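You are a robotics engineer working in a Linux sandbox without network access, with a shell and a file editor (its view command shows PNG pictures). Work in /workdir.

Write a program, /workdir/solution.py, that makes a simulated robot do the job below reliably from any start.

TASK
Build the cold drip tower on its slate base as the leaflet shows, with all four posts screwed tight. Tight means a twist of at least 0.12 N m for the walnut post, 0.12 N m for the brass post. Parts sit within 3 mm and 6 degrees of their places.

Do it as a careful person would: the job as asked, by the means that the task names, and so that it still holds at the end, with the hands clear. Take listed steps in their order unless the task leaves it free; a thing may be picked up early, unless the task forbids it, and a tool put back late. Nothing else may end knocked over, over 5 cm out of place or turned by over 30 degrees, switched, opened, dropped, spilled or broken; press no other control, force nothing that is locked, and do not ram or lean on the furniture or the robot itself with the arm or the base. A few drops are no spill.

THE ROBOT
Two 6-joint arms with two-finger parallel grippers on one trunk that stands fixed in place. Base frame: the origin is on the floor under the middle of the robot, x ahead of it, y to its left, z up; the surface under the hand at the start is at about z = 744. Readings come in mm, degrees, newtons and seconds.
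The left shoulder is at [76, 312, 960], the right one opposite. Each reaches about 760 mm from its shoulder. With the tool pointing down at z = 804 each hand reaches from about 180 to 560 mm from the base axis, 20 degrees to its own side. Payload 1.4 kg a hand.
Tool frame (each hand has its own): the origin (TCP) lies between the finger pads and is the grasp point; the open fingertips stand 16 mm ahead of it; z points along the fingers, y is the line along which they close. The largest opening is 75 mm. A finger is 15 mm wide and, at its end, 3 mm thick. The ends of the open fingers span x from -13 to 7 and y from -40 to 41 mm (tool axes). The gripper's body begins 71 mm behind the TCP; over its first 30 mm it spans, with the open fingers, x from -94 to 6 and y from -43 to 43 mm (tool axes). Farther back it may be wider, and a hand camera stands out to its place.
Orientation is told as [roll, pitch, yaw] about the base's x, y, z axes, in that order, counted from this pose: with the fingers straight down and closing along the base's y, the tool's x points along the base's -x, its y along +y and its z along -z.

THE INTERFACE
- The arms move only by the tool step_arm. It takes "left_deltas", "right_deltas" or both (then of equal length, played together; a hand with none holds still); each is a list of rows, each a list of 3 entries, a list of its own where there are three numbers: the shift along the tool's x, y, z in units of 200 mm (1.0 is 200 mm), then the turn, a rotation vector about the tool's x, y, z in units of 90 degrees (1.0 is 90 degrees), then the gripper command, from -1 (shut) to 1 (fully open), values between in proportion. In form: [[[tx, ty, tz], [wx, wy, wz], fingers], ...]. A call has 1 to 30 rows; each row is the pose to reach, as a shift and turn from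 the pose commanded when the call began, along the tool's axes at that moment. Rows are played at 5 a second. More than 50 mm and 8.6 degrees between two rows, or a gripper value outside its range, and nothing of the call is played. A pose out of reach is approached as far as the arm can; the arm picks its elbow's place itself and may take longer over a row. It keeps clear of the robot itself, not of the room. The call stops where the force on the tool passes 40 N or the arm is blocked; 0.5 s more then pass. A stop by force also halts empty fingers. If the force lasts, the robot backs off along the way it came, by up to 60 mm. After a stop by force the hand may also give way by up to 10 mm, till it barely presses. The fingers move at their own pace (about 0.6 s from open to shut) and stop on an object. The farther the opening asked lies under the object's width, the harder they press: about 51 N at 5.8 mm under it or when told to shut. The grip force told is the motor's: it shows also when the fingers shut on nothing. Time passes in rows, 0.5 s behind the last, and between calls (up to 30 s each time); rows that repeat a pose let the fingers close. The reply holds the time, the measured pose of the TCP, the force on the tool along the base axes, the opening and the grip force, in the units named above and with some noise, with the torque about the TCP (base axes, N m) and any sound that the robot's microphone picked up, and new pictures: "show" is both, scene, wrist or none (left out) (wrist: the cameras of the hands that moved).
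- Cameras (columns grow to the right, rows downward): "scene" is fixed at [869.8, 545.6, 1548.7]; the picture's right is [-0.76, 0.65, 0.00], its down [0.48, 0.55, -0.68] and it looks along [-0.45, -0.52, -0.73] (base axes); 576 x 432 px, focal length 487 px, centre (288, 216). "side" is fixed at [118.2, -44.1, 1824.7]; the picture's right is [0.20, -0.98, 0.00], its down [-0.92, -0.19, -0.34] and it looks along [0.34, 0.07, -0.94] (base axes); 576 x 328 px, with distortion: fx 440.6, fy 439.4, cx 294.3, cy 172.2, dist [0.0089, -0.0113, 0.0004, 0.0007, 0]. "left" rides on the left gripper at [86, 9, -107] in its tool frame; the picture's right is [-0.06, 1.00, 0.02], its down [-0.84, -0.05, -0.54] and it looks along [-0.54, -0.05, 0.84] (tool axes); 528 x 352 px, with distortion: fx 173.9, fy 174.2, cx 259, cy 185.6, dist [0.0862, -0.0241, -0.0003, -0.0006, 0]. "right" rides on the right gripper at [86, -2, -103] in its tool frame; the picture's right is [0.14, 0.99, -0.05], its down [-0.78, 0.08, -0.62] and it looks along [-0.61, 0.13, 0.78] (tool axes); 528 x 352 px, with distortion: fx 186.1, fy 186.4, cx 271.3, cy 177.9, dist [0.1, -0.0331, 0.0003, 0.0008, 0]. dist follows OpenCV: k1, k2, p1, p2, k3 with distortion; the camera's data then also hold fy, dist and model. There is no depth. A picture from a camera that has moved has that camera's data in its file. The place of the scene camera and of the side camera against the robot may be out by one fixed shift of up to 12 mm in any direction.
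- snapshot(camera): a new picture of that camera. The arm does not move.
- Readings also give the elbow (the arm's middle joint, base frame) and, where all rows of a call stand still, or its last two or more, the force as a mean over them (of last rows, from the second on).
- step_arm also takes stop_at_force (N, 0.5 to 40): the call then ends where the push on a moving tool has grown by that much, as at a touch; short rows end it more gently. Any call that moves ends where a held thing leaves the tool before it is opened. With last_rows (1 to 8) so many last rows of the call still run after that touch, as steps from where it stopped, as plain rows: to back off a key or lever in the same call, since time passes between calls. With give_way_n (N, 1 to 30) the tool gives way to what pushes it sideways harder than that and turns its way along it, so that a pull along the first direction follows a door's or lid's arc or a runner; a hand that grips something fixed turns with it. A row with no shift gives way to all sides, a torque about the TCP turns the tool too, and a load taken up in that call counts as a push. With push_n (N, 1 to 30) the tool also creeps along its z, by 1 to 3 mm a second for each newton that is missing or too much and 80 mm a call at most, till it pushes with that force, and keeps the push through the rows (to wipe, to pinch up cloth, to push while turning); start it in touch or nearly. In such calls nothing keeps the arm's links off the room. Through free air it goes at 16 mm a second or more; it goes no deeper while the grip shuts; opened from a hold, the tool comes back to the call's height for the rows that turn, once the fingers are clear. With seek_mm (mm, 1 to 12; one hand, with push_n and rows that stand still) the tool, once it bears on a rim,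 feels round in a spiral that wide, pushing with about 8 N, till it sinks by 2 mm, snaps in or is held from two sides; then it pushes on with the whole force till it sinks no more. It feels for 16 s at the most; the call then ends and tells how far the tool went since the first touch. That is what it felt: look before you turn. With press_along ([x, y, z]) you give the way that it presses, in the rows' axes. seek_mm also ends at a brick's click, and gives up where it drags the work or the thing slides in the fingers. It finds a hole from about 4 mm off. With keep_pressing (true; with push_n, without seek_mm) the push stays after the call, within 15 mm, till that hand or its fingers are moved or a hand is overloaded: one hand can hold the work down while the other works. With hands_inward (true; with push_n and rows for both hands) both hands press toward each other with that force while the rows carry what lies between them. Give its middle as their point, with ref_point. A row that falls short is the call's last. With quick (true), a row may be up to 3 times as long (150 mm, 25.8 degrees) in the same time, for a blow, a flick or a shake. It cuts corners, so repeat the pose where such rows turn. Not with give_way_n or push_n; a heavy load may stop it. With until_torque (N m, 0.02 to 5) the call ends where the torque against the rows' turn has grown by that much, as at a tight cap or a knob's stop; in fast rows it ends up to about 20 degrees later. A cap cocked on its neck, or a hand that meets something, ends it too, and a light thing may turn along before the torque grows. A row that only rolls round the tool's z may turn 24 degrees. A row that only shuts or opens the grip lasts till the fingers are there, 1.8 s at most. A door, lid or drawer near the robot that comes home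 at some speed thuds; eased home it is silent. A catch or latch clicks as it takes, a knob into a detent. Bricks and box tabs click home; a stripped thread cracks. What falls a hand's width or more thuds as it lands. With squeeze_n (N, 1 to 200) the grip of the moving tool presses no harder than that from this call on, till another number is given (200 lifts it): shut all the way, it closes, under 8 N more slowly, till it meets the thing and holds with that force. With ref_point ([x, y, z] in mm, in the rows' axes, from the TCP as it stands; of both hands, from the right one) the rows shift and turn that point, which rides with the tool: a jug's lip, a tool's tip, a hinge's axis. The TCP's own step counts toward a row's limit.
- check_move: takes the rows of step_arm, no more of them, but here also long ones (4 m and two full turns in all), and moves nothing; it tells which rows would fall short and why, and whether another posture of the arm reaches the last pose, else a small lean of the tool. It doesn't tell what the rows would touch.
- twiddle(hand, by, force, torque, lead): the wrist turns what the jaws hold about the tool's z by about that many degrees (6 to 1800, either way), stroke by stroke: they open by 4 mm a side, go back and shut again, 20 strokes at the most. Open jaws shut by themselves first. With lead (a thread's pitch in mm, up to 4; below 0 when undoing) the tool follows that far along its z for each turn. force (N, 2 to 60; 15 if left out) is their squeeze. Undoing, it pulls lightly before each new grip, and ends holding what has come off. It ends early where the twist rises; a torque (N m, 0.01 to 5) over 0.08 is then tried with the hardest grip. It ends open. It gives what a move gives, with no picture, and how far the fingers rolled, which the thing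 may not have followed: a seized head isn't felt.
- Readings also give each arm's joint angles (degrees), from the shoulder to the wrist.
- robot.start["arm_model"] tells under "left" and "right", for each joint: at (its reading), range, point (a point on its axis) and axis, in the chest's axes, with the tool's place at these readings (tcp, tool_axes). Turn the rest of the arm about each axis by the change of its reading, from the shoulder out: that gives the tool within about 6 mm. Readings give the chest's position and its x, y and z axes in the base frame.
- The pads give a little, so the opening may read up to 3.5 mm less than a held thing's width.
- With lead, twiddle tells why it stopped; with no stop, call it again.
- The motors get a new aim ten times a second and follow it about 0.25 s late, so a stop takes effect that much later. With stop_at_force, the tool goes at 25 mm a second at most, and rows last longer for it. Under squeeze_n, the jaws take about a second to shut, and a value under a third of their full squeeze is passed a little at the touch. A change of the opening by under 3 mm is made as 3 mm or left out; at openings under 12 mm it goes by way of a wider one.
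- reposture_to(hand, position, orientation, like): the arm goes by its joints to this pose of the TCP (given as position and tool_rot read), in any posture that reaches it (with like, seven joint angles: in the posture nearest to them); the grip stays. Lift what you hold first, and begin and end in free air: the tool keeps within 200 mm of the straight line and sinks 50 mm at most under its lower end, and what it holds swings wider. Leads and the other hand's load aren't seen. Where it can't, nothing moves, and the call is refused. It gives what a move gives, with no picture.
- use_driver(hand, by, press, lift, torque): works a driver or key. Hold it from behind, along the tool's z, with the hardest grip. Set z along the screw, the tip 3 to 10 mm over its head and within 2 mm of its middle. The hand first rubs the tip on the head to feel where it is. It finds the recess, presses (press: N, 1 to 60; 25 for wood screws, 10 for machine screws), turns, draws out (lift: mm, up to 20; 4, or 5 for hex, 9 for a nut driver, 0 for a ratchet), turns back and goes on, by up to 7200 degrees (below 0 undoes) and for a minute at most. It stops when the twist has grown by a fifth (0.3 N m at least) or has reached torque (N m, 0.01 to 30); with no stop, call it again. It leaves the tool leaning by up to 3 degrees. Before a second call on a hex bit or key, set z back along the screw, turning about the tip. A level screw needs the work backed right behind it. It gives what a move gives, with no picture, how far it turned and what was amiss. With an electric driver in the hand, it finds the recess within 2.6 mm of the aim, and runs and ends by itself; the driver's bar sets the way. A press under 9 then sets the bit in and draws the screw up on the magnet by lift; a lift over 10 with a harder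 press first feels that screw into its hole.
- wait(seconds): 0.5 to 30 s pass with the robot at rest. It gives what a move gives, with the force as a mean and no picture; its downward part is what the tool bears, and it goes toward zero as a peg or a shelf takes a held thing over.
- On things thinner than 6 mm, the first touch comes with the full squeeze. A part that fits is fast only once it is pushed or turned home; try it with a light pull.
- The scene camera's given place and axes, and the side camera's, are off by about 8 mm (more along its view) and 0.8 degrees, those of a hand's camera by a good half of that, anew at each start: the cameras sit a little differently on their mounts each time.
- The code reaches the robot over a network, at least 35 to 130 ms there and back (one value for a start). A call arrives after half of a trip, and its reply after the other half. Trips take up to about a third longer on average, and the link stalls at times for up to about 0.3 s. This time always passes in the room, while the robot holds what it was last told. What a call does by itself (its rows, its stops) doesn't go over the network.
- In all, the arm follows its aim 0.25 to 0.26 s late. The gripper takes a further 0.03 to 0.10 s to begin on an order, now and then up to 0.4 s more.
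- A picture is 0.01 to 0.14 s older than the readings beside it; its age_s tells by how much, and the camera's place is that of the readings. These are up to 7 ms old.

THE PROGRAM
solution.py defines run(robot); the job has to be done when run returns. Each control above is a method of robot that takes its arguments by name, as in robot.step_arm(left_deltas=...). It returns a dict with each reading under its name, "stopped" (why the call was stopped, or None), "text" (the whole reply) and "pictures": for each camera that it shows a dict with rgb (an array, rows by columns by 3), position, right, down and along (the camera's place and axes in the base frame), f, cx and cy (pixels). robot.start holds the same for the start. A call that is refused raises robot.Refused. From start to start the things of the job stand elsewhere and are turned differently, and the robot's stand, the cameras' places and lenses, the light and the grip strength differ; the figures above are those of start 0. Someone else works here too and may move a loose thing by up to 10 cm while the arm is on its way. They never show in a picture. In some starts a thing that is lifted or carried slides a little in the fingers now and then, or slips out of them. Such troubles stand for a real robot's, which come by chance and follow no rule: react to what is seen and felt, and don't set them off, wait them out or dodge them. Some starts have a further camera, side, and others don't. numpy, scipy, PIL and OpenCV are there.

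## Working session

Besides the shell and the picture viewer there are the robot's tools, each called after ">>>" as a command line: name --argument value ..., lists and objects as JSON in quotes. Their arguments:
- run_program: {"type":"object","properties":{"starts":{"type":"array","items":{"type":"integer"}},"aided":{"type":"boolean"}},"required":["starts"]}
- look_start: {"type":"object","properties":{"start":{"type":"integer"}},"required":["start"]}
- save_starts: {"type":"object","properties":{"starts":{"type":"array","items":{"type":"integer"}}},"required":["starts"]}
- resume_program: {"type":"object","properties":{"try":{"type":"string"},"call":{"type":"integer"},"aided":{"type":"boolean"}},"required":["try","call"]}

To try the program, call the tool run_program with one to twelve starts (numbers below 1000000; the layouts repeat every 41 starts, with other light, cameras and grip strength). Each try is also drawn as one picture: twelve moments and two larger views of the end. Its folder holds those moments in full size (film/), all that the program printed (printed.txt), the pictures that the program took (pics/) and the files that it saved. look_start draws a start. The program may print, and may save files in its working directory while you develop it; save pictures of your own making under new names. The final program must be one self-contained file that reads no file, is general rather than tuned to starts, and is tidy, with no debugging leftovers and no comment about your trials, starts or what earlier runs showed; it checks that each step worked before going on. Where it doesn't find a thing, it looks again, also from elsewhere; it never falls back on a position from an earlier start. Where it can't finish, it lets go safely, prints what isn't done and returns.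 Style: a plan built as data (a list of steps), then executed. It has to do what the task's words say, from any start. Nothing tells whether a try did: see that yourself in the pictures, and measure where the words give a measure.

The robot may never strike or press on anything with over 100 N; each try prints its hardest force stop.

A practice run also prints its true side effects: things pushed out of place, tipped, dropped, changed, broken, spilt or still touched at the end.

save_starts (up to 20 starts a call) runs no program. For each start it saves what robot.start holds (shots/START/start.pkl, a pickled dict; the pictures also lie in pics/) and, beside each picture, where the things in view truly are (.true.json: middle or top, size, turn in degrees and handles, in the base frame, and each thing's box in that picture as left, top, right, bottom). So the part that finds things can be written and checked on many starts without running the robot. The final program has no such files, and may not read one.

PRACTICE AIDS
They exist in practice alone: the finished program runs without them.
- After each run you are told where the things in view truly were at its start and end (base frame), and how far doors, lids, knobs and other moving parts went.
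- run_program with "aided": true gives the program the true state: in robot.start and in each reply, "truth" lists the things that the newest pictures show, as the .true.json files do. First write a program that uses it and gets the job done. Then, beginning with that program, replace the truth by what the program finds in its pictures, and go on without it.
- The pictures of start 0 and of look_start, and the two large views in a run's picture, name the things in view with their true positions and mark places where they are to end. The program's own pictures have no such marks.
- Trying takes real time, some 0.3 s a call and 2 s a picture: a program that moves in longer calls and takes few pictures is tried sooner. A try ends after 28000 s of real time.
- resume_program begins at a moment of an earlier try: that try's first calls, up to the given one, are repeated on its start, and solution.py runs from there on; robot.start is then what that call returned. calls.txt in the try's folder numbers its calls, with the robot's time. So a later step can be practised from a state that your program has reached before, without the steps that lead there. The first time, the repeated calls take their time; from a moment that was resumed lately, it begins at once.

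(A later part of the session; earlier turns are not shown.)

View /workdir/tmp/a.png

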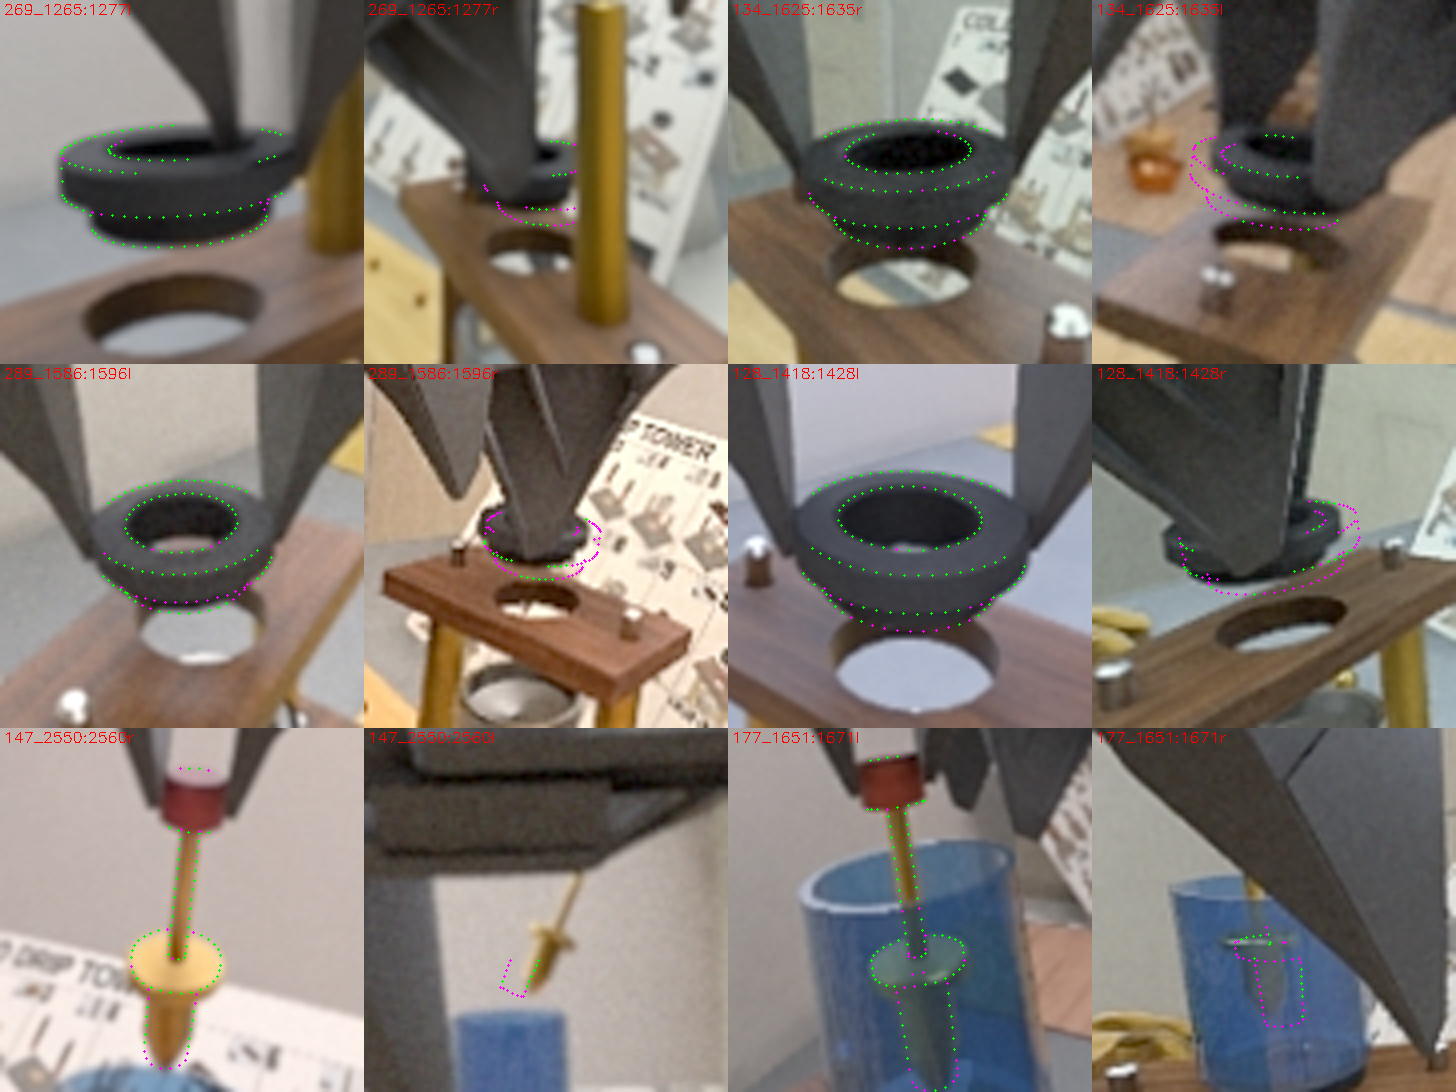

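```bash
cd /workdir; wc -l src/*.py; cat src/c_vision.py
```

```text
   202 src/a_geometry.py
   326 src/b_shapes.py
   596 src/c_vision.py
   441 src/d_finding.py
   188 src/e_motion.py
   323 src/f_planning.py
    37 src/g_plan.py
   192 src/h_looking.py
   423 src/i_building.py
  2728 total
# ---------------------------------------------------------------- pictures

ROBOT_SOLIDS = np.array([block((-160, -430, 790), (160, 430, 860)), block((-100, -110, 0), (100, 110, 790)),
                         block((-60, -60, 0), (60, 60, 1800))]
                        + [prism(0, *profile) @ inverse(stand) for stand in STANDS.values()
                           for profile in (((56, -100), (66, 30)), ((66, 30), (36, 130)))])
ROBOT_SHADE = ROBOT_SOLIDS[:3] - (0, 0, 0, 8)


@dataclass
class Posture:
    """An arm's readings, and what turns them into true joint angles."""
    joints: np.ndarray
    opening: float
    terms: np.ndarray
    slack: np.ndarray


def error_terms(joints, command):
    """What each joint's error is made of: an offset, sag and play under its load, backlash and a gain."""
    load = gravity_torques(joints)
    terms = [np.ones(6), load, np.tanh(load / 0.05), np.tanh((command - joints) / 0.4), joints / 100]
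    return np.hstack([np.diag(term) for term in terms])


def posture_of(hand, reply, command):
    joints = read_joints(hand, reply)
    return Posture(joints, reply[hand + "_gripper_width"], error_terms(joints, command), np.zeros(6))


TERM_SPREAD = np.array([[0.6, 0.9, 1.0, 3.0, 2.0, 2.5], [0.01, 0.07, 0.13, 0.45, 0.6, 0.5],
                        [0.01, 0.1, 0.1, 0.2, 0.2, 0.1], [0.2, 0.05, 0.05, 0.1, 0.15, 0.2], [0.4] * 6]).ravel()
USUAL_ERRORS = np.r_[np.zeros(24), 0.2, 0.3, 0.3, 0.3, 0, 0]
MOUNT_SPREAD = np.array([2.7, 2.7, 5.3, 0.3, 0.3, 0.3])
STAND_SPREAD = np.array([12.0, 3.5, 4.5, 0.25, 0.4, 0.1])
STAND_PITCH = -0.75
QUIRK_SPREAD = np.array([0.16, 0.22, 0.22, 0.3, 0.3, 0.3])
SLACK_SPREAD = np.array([0.05, 0.04, 0.04, 0.07, 0.07, 0.08])


class View:
    """A picture from a hand camera, with the postures of both arms at that time."""

    def __init__(self, hand, picture, postures):
        self.hand, self.postures, self.posture = hand, postures, postures[hand]
        self.rgb = np.asarray(picture["rgb"], np.uint8)
        self.smooth = cv2.GaussianBlur(self.rgb.astype(np.float32), (0, 0), 0.6)
        self.size = np.array(self.rgb.shape[1::-1])
        self.focus = np.array([picture["f"], picture.get("fy", picture["f"])])
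        self.centre = np.array([picture["cx"], picture["cy"]]) - 0.5
        self.lens = np.array(picture.get("dist", np.zeros(5)), float)
        r2 = np.linspace(0, 3, 100) ** 2
        rising = 1 + 3 * self.lens[0] * r2 + 5 * self.lens[1] * r2 ** 2 > 0.5
        self.field = r2[np.cumprod(rising) > 0][-1]
        self.pose = np.eye(4)
        self.free = np.ones(self.rgb.shape[:2], np.uint8)

    @property
    def eye(self):
        return self.pose[:3, 3]

    def project(self, points):
        """Pixels of the points, and whether they fall inside the picture."""
        local = (points - self.eye) @ self.pose[:3, :3]
        depth = np.maximum(local[..., 2], 1e-3)
        x, y = local[..., 0] / depth, local[..., 1] / depth
        r2 = x * x + y * y
        ahead = r2 < self.field
        r2 = np.minimum(r2, self.field)
        k1, k2, p1, p2 = self.lens[:4]
        gain = 1 + r2 * (k1 + k2 * r2) + 2 * (p1 * y + p2 * x) * ahead
        pixels = np.stack([x * gain + p2 * r2, y * gain + p1 * r2], axis=-1) * self.focus + self.centre
        return pixels, ahead & np.all((pixels > 2) & (pixels < self.size - 3), axis=-1)

    def rays(self, pixels):
        """Directions of the pixels in the camera's frame."""
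        flat = ((pixels - self.centre) / self.focus).reshape(-1, 1, 2)
        flat = cv2.undistortPointsIter(flat, np.eye(3), self.lens, None, None, (3, 30, 1e-7))
        return unit(np.c_[flat[:, 0], np.ones(len(flat))])

    def lookup(self, image, pixels):
        index = np.clip(np.rint(pixels), 0, self.size - 1).astype(int)
        return image[index[..., 1], index[..., 0]]

    def sees(self, points):
        pixels, inside = self.project(points)
        return pixels, inside & (self.lookup(self.free, pixels) > 0)

    def colours(self, pixels):
        spots = pixels.reshape(len(pixels), -1, 2).astype(np.float32)
        found = cv2.remap(self.smooth, spots, None, cv2.INTER_CUBIC, borderMode=cv2.BORDER_REPLICATE)
        return found.reshape(pixels.shape[:-1] + (3,))

    def mask_gripper(self, tool, margin):
        self.free[:] = 1
        for corners in gripper_hulls(self.posture.opening):
            pixels = np.clip(self.project(placed(tool, corners))[0], -3000, 3000)
            cv2.fillConvexPoly(self.free, cv2.convexHull(np.rint(pixels).astype(np.int32)), 0)
        self.free = cv2.erode(self.free, np.ones((2 * margin + 1,) * 2, np.uint8))

    def trace(self, samples):
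        """Edge samples in the picture: pixels, outward normals, length per mm, and trust."""
        points = samples[..., 0, :]
        pixels = self.project(points)[0]
        along, first, second = ((self.project(points + 0.1 * samples[..., k, :])[0] - pixels) * 10
                                for k in (1, 2, 3))
        normals = unit(along)[..., ::-1] * (1, -1)
        first, second = np.sum(first * normals, axis=-1), np.sum(second * normals, axis=-1)
        normals *= np.where(first + second > 0, -1, 1)[..., None]
        border = first * second > 0
        narrow = np.minimum(np.abs(first), np.abs(second))
        broad = np.maximum(np.abs(first), np.abs(second))
        trust = np.where(border, np.clip(broad / 4, 0.2, 1), 0.6 * np.clip(narrow - 3, 0, 1))
        return pixels, normals, norm(along), trust, border


def agreement(offsets, strengths, moved, width):
    """How well each of the edges found agrees with an outline that is moved by so many pixels."""
    return strengths * np.exp(-0.5 * ((offsets - moved[..., None]) / width) ** 2)


class Sighting:
    """The edges that a view shows near the expected outline of one thing."""

    PEAKS = 4
    NOISE = 0.55

    def __init__(self, view, samples, spacing, origin, links, covariance, least_reach):
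        pixels, normals, stretch, trust, border = view.trace(samples)
        keep = trust > 0.1
        self.pixels, self.normals, self.points = pixels[keep], normals[keep], samples[keep, 0]
        self.border = border[keep]
        self.trust = (trust * np.minimum(stretch * spacing / 2.5, 1))[keep]
        gradient = np.stack([np.sum((view.project(self.points + 0.1 * axis)[0] - self.pixels) * self.normals, axis=1)
                             for axis in np.eye(3)], axis=1) * 10
        arms = self.points - origin
        self.slopes = np.c_[gradient, np.cross(arms, gradient) * RAD, np.sum(arms * gradient, axis=1) / 100,
                            self.normals, self.border]
        self.view, self.links = view, links
        own = self.slopes[:, :7]
        doubt = np.sqrt(np.sum(own @ (links @ covariance @ links.T) * own, axis=1))
        self.doubt = max(np.percentile(doubt, 80) if keep.any() else 0, least_reach)
        self.moved = np.zeros(len(own))
        self.looseness = 0.2 + 0.3 * min(self.doubt, 3)
        self.support = 0.0

    def search(self):
        """Find the strongest edges across the outline."""
        reach = min(np.ceil(2.5 * self.doubt + 2), 14)
        steps = np.arange(-reach - 1, reach + 1.1, 0.5)
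        sideways = self.normals[:, ::-1] * (1, -1)
        grid = (self.pixels[:, None, None] + self.normals[:, None, None] * steps[:, None, None]
                + sideways[:, None, None] * np.array([-1.2, 0, 1.2])[:, None])
        strip = self.view.colours(grid)
        line = strip.mean(axis=2)
        rise = norm(line[:, 2:] - line[:, :-2])
        slant = norm(strip[:, 1:-1, 2] - strip[:, 1:-1, 0]) / 2.4
        before, here, after = rise[:, :-2], rise[:, 1:-1], rise[:, 2:]
        strength = here ** 2 / (here ** 2 + 16) / (1 + (2.2 * slant[:, 1:-1] / (here + 1)) ** 4)
        strength *= here / (cv2.dilate(rise, np.ones((1, 13), np.uint8))[:, 1:-1] + 1e-6)
        strength *= (here > before) & (here >= after)
        place = steps[2:-2] + 0.25 * (after - before) / np.maximum(2 * here - before - after, 1e-6)
        best = np.argsort(-strength, axis=1)[:, :self.PEAKS]
        self.strengths = np.take_along_axis(strength, best, axis=1)
        self.offsets = np.clip(np.take_along_axis(place, best, axis=1), -20, 20)

    def _matches(self, moved, width):
        return agreement(self.offsets, self.strengths, moved, width)

    def equations(self, width):
        """Normal equations for the state, with this picture's own small shift and blur taken out."""
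        matches = self._matches(self.moved, width)
        total = matches.sum(axis=1) + 1e-9
        aims = np.sum(matches * self.offsets, axis=1) / total
        weighted = self.slopes.T * (self.trust * total / (total + 0.15) / self.NOISE ** 2)
        matrix, vector = weighted @ self.slopes, weighted @ aims
        own = matrix[7:, 7:] + np.diag(np.array([self.looseness, self.looseness, 0.15]) ** -2)
        self.own = np.linalg.solve(own, np.c_[matrix[7:, :7], vector[7:]])
        reduced = np.c_[matrix[:7, :7], vector[:7]] - matrix[:7, 7:] @ self.own
        return reduced[:, :7], reduced[:, 7]

    def follow(self, step):
        """Move the outline by a step of the state; in its support, edges of a rare direction count for more."""
        change = self.links @ step
        own = self.own[:, 7] - self.own[:, :7] @ change
        self.moved = self.slopes @ np.r_[change, own]
        self.looseness = np.sqrt(0.12 ** 2 + 0.35 * own[:2] @ own[:2])
        matches = self._matches(self.slopes[:, :7] @ change, 0.9).max(axis=1)
        weights = self.trust * np.where(self.border, 1, 0.4)
        weights /= np.sum(self.normals @ (self.normals.T * weights @ self.normals) * self.normals, axis=1) / weights.sum() + 0.2
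        self.support = np.minimum(1.5 * matches, 1) @ weights / weights.sum()


# ------------------------------------------------------------- world model

HELD_DRIFT = np.array([0.4, 0.25, 0.4, 0.2, 0.4, 0.2])
LOOSE_DRIFT = np.array([0.5, 0.5, 0.02, 0.005, 0.005, 0.3])


@dataclass(eq=False)
class Thing:
    """A part; its pose is in the frame of the hand that holds it, or of the thing it is built on.

    It has a seat while it is not yet known to sit there; once built in, it keeps within its play about its home.
    """
    shape: Shape
    pose: np.ndarray
    slot: slice
    holder: str = None
    parent: "Thing" = None
    seat: "Seat" = None
    home: np.ndarray = None
    play: np.ndarray = None


@dataclass
class Seat:
    """Where a part is to stand: a pose on each of its supports.

    The part enters its fit at the height `entry` over that place, is free of
    everything at `clear`, and may be let go at `drop` when it is within `leeway` of the middle.
    It is felt into the fit by as much as `probe`.
    Into a snug seat it has to be pushed, and it cannot be drawn out of that again.
    """
    supports: list
    pose: np.ndarray
    entry: float = 0.0
    clear: float = 0.0
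    drop: float = 0.0
    snug: bool = False
    leeway: float = 6.0
    probe: float = 7.0


class World:
    """One joint estimate of the arms' errors, the cameras' mounts, the parts' scale and poses.

    What the error terms leave unexplained is an arm's quirk, which holds only near the posture of its last picture.
    """

    SCALE = 0

    def __init__(self, start):
        self.scale = 1.0
        self.base = self.top = self.bare = self.foreign = self.clutter = self.pegs = None
        self.things, self.phantoms = [], []
        self.greys = {}
        self.covariance = np.array([[2.5 ** 2]])
        self.errors, self.stands, self.mounts = {}, {}, {}
        self.quirks, self.anchors = dict.fromkeys(SIDE, np.zeros(6)), dict.fromkeys(SIDE, JOINT_LOW)
        self.error_slots, self.quirk_slots, self.stand_slots, self.mount_slots = {}, {}, {}, {}
        for hand in SIDE:
            picture = start["pictures"][hand]
            camera = shift(picture["position"])
            axes = np.transpose([picture["right"], picture["down"], picture["along"]])
            camera[:3, :3] = Rotation.from_matrix(axes).as_matrix()
            self.mounts[hand] = inverse(read_pose(hand, start)) @ camera
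            self.errors[hand] = USUAL_ERRORS
            self.stands[hand] = STANDS[hand] @ turn(EY, STAND_PITCH)
            self.error_slots[hand] = self._new_slot(TERM_SPREAD)
            self.quirk_slots[hand] = self._new_slot(QUIRK_SPREAD)
            self.stand_slots[hand] = self._new_slot(STAND_SPREAD)
            self.mount_slots[hand] = self._new_slot(MOUNT_SPREAD, attitude_of(self.mounts[hand]))

    @property
    def table(self):
        return self.base.pose[2, 3]

    def _new_slot(self, spread, axes=np.eye(4)):
        slot = slice(len(self.covariance), len(self.covariance) + len(spread))
        self.covariance = np.pad(self.covariance, (0, len(spread)))
        self.loosen(slot, spread, axes)
        return slot

    def loosen(self, slot, spread, axes=np.eye(4)):
        """Add doubt to a slot; for a pose, along and about the axes of a frame set off from its origin."""
        turning = np.eye(len(spread))
        if len(spread) == 6:
            turning = twist_transfer(axes[:3, 3], np.zeros(3)) @ np.kron(np.eye(2), axes[:3, :3])
        self.covariance[slot, slot] += turning @ np.diag(np.square(spread)) @ turning.T

    def add(self, shape, pose, spread):
        self.things.append(Thing(shape, pose, self._new_slot(spread)))
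        return self.things[-1]

    def reset(self, thing, pose, spread, axes=np.eye(4), holder=None, parent=None):
        thing.pose, thing.holder, thing.parent, thing.seat = pose, holder, parent, None
        thing.home, thing.play = pose, np.array(spread)
        self.covariance[thing.slot] = 0
        self.covariance[:, thing.slot] = 0
        self.loosen(thing.slot, spread, axes)

    def familiarity(self, hand, joints):
        return np.exp(-(norm(joints - self.anchors[hand]) / 35) ** 2)

    def _fade(self, slot, kept, spread):
        self.covariance[slot] *= kept
        self.covariance[:, slot] *= kept
        self.loosen(slot, np.sqrt(1 - kept ** 2) * spread)

    def drift(self, things, postures):
        """Allow for what may have changed since the last pictures."""
        for hand, posture in postures.items():
            kept = 0.995 * self.familiarity(hand, posture.joints)
            self.quirks[hand], self.anchors[hand] = kept * self.quirks[hand], posture.joints
            self._fade(self.quirk_slots[hand], kept, QUIRK_SPREAD)
            self.loosen(self.error_slots[hand], 0.01 * TERM_SPREAD)
        for thing in things:
            if thing.parent and not thing.seat:
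                offset = np.clip(twist_between(thing.home, thing.pose), -thing.play * (2, 2, 0, 2, 2, 2), 2 * thing.play)
                thing.pose = twisted(thing.home, 0.96 * offset)
< truncated lines 323-343 >
...f.tool(thing.holder, postures[thing.holder])
        return self.pose_of(thing.parent, postures) if thing.parent else np.eye(4)

    def pose_of(self, thing, postures=None):
        return self.carrier(thing, postures) @ thing.pose

    def goal(self, seat):
        """The pose of a seat; between two supports it lies along their line."""
        poses = [self.pose_of(support) @ seat.pose for support in seat.supports]
        if len(poses) == 1:
            return aligned(poses[0], rotated(aligned(self.pose_of(seat.supports[0]), EZ), seat.pose[:3, 2]))
        return shift(np.mean(poses, axis=0)[:3, 3]) @ turn(EZ, heading((poses[0] - poses[1])[:3, 3]))

    def solids(self, shape, pose):
        return shape.solids * (1, 1, 1, self.scale) @ inverse(pose)

    def aim(self, view, margin=2):
        """Set the view's camera pose and gripper mask from the present estimate."""
        tool = self.tool(view.hand, view.posture)
        view.pose = tool @ self.mounts[view.hand]
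        view.mask_gripper(tool, margin)

    def outline(self, shape, poses, eye, stride):
        """Edge samples of a shape at each pose, in the base frame."""
        eyes = np.einsum("nij,ni->nj", poses[:, :3, :3], eye - poses[:, :3, 3]) / self.scale
        samples, seen = shape.outline(eyes, stride)
        samples = rotated(poses[:, None], samples) * self.scale
        samples[:, :, 0] += poses[:, None, :3, 3]
        return samples, seen

    def behind_other_arm(self, view, points):
        hand = OTHER[view.hand]
        posture = view.postures[hand]
        balls = arm_balls(self.frames(hand, posture), hand_balls(posture.opening, self.mounts[hand]))
        centres, spots = balls[:, :3] - view.eye, points - view.eye
        along = unit(spots) @ centres.T
        crossed = norm(centres) ** 2 - along ** 2 < (balls[:, 3] + 3) ** 2
        return np.any(crossed & (along > 0) & (along < norm(spots)[..., None] + 3), axis=-1)


class Adjustment:
    """Least-squares update of the world model from a set of views."""

    DRAWS = np.r_[np.zeros((1, 6)), np.random.default_rng(0).normal(size=(600, 6))]

    def __init__(self, world, views):
        self.world, self.views = world, views
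        postures = {id(p): (hand, p) for view in views for hand, p in view.postures.items()
                    if hand == view.hand or any(t.holder == hand for t in world.things)}.values()
        self.postures = [posture for _, posture in postures]
        self.known = len(world.covariance)
        self.covariance = np.pad(world.covariance, (0, 6 * len(postures)))
        self.covariance[self.known:, self.known:] = np.diag(np.ravel(
            [SLACK_SPREAD ** 2 + (1 - world.familiarity(hand, p.joints) ** 2) * QUIRK_SPREAD ** 2 for hand, p in postures]))
        self.prior = self.information = np.linalg.inv(self.covariance)
        self.gone = np.concatenate([np.zeros(self.known)] + [p.slack for p in self.postures])
        self.before = [(world, name, copy(getattr(world, name)))
                       for name in ("scale", "errors", "quirks", "stands", "mounts", "covariance")]
        self.before += [(t, "pose", t.pose) for t in world.things] + [(p, "slack", p.slack) for p in self.postures]

    def undo(self):
        for owner, name, value in self.before:
            setattr(owner, name, copy(value))

    def _slack_slot(self, posture):
        first = self.known + 6 * [id(p) for p in self.postures].index(id(posture))
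        return slice(first, first + 6)

    def tool_links(self, hand, posture):
        """How the tool twists about the base's origin as the state changes."""
        frames = self.world.frames(hand, posture)
        slope = twist_transfer(frames[6, :3, 3], np.zeros(3)) @ jacobian(frames)
        links = self.rider_links(np.eye(4), self.world.stands[hand], self.world.stand_slots[hand])
        links[:, self.world.error_slots[hand]] = slope @ posture.terms
        links[:, self.world.quirk_slots[hand]] = slope * self.world.familiarity(hand, posture.joints)
        links[:, self._slack_slot(posture)] = slope
        return links

    def rider_links(self, tool, pose, slot):
        """The same for something whose pose is kept in the tool's frame."""
        links = np.zeros((6, len(self.gone)))
        links[:, slot] = twist_transfer((tool @ pose)[:3, 3], np.zeros(3)) @ np.kron(np.eye(2), tool[:3, :3])
        return links

    def thing_links(self, thing, postures):
        links = self.rider_links(self.world.carrier(thing, postures), thing.pose, thing.slot)
        if thing.holder:
            return links + self.tool_links(thing.holder, postures[thing.holder])
        return links + self.thing_links(thing.parent, postures) if thing.parent else links

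    def mount_links(self, view):
        world = self.world
        return self.rider_links(world.tool(view.hand, view.posture), world.mounts[view.hand],
                                world.mount_slots[view.hand])

    def solve(self, terms):
        """The step of the state that best meets the (links, matrix, vector) terms."""
        matrix, vector = self.prior.copy(), -self.prior @ self.gone
        for links, own_matrix, own_vector in terms:
            used = np.flatnonzero(links.any(axis=0))
            links = links[:, used]
            matrix[np.ix_(used, used)] += links.T @ own_matrix @ links
            vector[used] += links.T @ own_vector
        self.information = matrix
        return np.linalg.solve(matrix, vector)

    def apply(self, step):
        world = self.world
        self.gone += step
        world.scale *= 1 + step[world.SCALE] / 100
        for hand in SIDE:
            world.errors[hand] = world.errors[hand] + step[world.error_slots[hand]]
            world.quirks[hand] = world.quirks[hand] + step[world.quirk_slots[hand]]
            world.stands[hand] = twisted(world.stands[hand], step[world.stand_slots[hand]])
            world.mounts[hand] = twisted(world.mounts[hand], step[world.mount_slots[hand]])
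        for thing in world.things:
            thing.pose = twisted(thing.pose, step[thing.slot])
        for posture in self.postures:
            posture.slack = posture.slack + step[self._slack_slot(posture)]
        self.covariance = np.linalg.inv(self.information)
        known = self.covariance[:self.known, :self.known]
        world.covariance = (known + known.T) / 2
        for view in self.views:
            world.aim(view)

    def _sighting(self, view, samples, spacing, origin, links, scaled, least_reach):
        links = np.r_[twist_transfer(np.zeros(3), origin) @ links, np.zeros((1, len(self.gone)))]
        links[6, self.world.SCALE] = scaled
        sighting = Sighting(view, samples, spacing, origin, links, self.covariance, least_reach)
        if sighting.trust.sum() < 3:
            return None
        sighting.search()
        return sighting

    def _finger_sightings(self, view, least_reach):
        tool = self.world.tool(view.hand, view.posture)
        samples = rotated(tool, finger_edges(view.posture.opening))
        samples[:, 0] += tool[:3, 3]
        samples = samples[view.project(samples[:, 0])[1]]
        yield None, self._sighting(view, samples, EDGE_STEP, tool[:3, 3], -self.mount_links(view), 0, least_reach)

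    def _thing_sightings(self, view, things, least_reach):
        world = self.world
        camera_links = self.tool_links(view.hand, view.posture) + self.mount_links(view)
        poses = {thing: world.pose_of(thing, view.postures) for thing in world.things}
        middles = {t: placed(poses[t], EZ * t.shape.height / 2) - view.eye for t in world.things}
        sizes = {t: np.arcsin(min(1, 1.1 * np.hypot(t.shape.radius, t.shape.height / 2) / norm(middles[t])))
                 for t in world.things}
        for thing in things:
            pose, distance = poses[thing], norm(middles[thing])
            if distance > 3.4 * view.focus[0] + 100 or middles[thing] @ view.pose[:3, 2] < -thing.shape.radius / 2:
                continue
            stride = max(1, int(2.0 * distance / view.focus[0] / EDGE_STEP))
            samples, seen = world.outline(thing.shape, pose[None], view.eye, stride)
            samples = samples[seen & view.sees(samples[:, :, 0])[1]]
            if len(samples) < 4:
                continue
            blockers = [world.solids(t.shape, poses[t]) for t in world.things
                        if t is not thing and not t.shape.clear
                        and unit(middles[t]) @ unit(middles[thing]) > np.cos(sizes[t] + sizes[thing])]
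            samples = samples[~hidden(np.concatenate(blockers + [ROBOT_SHADE]), samples[:, 0], view.eye, 0.8)
                              & ~world.behind_other_arm(view, samples[:, 0])]
            links = self.thing_links(thing, view.postures) - camera_links
            yield thing, self._sighting(view, samples, EDGE_STEP * stride, pose[:3, 3], links, 1, least_reach)

    def _guess(self, sightings):
        """Move outlines together to the best of many states that are drawn from the present doubt."""
        if all(sighting.doubt < 0.7 for sighting in sightings):
            return
        slopes, trust, offsets, strengths = map(np.concatenate, zip(
            *[(s.slopes[:, :7] @ s.links, s.trust, s.offsets, s.strengths) for s in sightings]))
        used = np.flatnonzero(slopes.any(axis=0))
        motions = slopes[:, used] @ np.linalg.cholesky(self.covariance[np.ix_(used, used)] + 1e-7 * np.eye(len(used)))
        powers, modes = np.linalg.eigh(motions.T * trust @ motions / trust.sum())
        motions, sizes = motions @ modes[:, -6:], np.sqrt(np.maximum(powers[-6:], 1e-6))
        chosen = np.searchsorted(np.cumsum(trust), np.linspace(0.005, 0.995, 100) * trust.sum())
        best = np.zeros((1, 6))
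        for pixels, count, width in ((6, 600, 1.2), (1.0, 40, 0.9), (0.4, 30, 0.7)):
            spread = np.minimum(1.4 * sizes ** 2 / (sizes ** 2 + 0.2), pixels / sizes)
            draws = (best[:, None] + spread * self.DRAWS[:count]).reshape(-1, 6)
            fit = agreement(offsets[chosen], strengths[chosen], draws @ motions[chosen].T, width).max(axis=-1).mean(axis=-1)
            best = draws[np.argsort(0.006 * norm(draws) ** 2 - fit)[:8]]
        for sighting, moved in zip(sightings, np.split(motions @ best[0], np.cumsum([len(s.trust) for s in sightings]))):
            sighting.moved = moved

    def fit_edges(self, things, steady=(), fingers=False, rounds=2):
        """Fit the outlines of the things, the steady ones as one scene; returns the sightings of each."""
        found = []
        for view in self.views:
            self.world.aim(view)
        for count in range(rounds):
            least_reach = 0.3 if count else 0.6
            found = [pair for view in self.views for pair in self._thing_sightings(view, things, least_reach)]
            if fingers:
                found += [pair for view in self.views for pair in self._finger_sightings(view, least_reach)]
            found = [(thing, sighting) for thing, sighting in found if sighting]
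            for group in ([[s for thing, s in found if thing in steady and s.view is view] for view in self.views]
                          + [[s] for thing, s in found if thing not in steady]):
                self._guess(group)
            for width in (1.0, 0.7, 0.6) if count else (1.4, 1.2, 1.0, 0.8, 0.7):
                step = self.solve((s.links, *s.equations(width)) for _, s in found)
                for _, sighting in found:
                    sighting.follow(step)
            self.apply(step)
        return {thing: [s for t, s in found if t is thing] for thing in things + [None]}

    def fit_features(self, matches):
        """Make matched picture features agree with the cameras' poses."""
        for width in (0.08, 0.05, 0.03, 0.015, 0.008, 0.005, 0.003, 0.003):
            links = {view: twist_transfer(np.zeros(3), view.eye)
                     @ (self.tool_links(view.hand, view.posture) + self.mount_links(view)) for view in self.views}
            terms = []
            for first, second, a, b in matches:
                a, b, line = rotated(first.pose, a), rotated(second.pose, b), first.eye - second.eye
                normal = np.cross(a, b)
                turn_a, turn_b = np.cross(a, np.cross(b, line)), np.cross(b, np.cross(line, a))
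                size = np.hypot(norm(turn_a), norm(turn_b))
                miss = normal @ line / size
                normal -= np.outer(normal @ unit(line), unit(line))
                slopes = np.c_[normal, turn_a * RAD, -normal, turn_b * RAD] / size[:, None]
                weighted = slopes.T / (1 + (miss / width) ** 2) ** 2 / max(width, 0.012) ** 2
                terms.append((np.r_[links[first], links[second]], weighted @ slopes, -weighted @ miss))
            self.apply(self.solve(terms))


def match_features(world, views):
    """Pairs of views with the rays of the features that both show."""
    detector = cv2.SIFT_create(900, contrastThreshold=0.012, enable_precise_upscale=True)
    features = {}
    for view in views:
        world.aim(view, margin=8)
        keys, codes = detector.detectAndCompute(cv2.cvtColor(view.rgb, cv2.COLOR_RGB2GRAY), view.free)
        if len(keys) > 10:
            rays = view.rays(np.array([key.pt for key in keys]))
            spots = placed(view.pose, rays * 2000)
            keep = view.project(spots)[1] & ~world.behind_other_arm(view, spots)
            if keep.sum() > 10:
                features[view] = rays[keep], np.sqrt(codes / codes.sum(axis=1, keepdims=True))[keep]
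    matches = []
    for first, second in combinations(features, 2):
        likeness = features[first][1] @ features[second][1].T
        partner = likeness.argmax(axis=1)
        gaps = 1 + np.partition(-likeness, 1, axis=1)[:, :2]
        good = (gaps[:, 0] < 0.6 * gaps[:, 1]) & (likeness.argmax(axis=0)[partner] == np.arange(len(partner)))
        if good.sum() >= 10 and norm(first.eye - second.eye) > 30:
            matches.append((first, second, features[first][0][good], features[second][0][partner[good]]))
    return matches


def fit_mount(world, views):
    """Locate a camera on its hand by the fingers, which stand still while the background blurs."""
    view = copy(views[0])
    view.smooth = np.mean([other.smooth for other in views], axis=0)
    view.pose = world.mounts[view.hand]
    samples = finger_edges(view.posture.opening)
    across = 1.5 * view.trace(samples)[1]
    span = np.arange(-10, 11)
    shifts = rotated(view.pose, list(product(span, span, 2 * span)))
    pixels, inside = view.project(samples[:, 0] - shifts[:, None])
    rise = np.log((view.colours(pixels + across).sum(axis=-1) + 60) / (view.colours(pixels - across).sum(axis=-1) + 60))
    adjustment = Adjustment(world, [view])
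    step = np.zeros(len(adjustment.gone))
    step[world.mount_slots[view.hand]][:3] = shifts[np.argmax(np.sum(rise * inside, axis=1))]
    adjustment.apply(step)
    return adjustment.fit_edges([], fingers=True, rounds=4)[None][0].support
```

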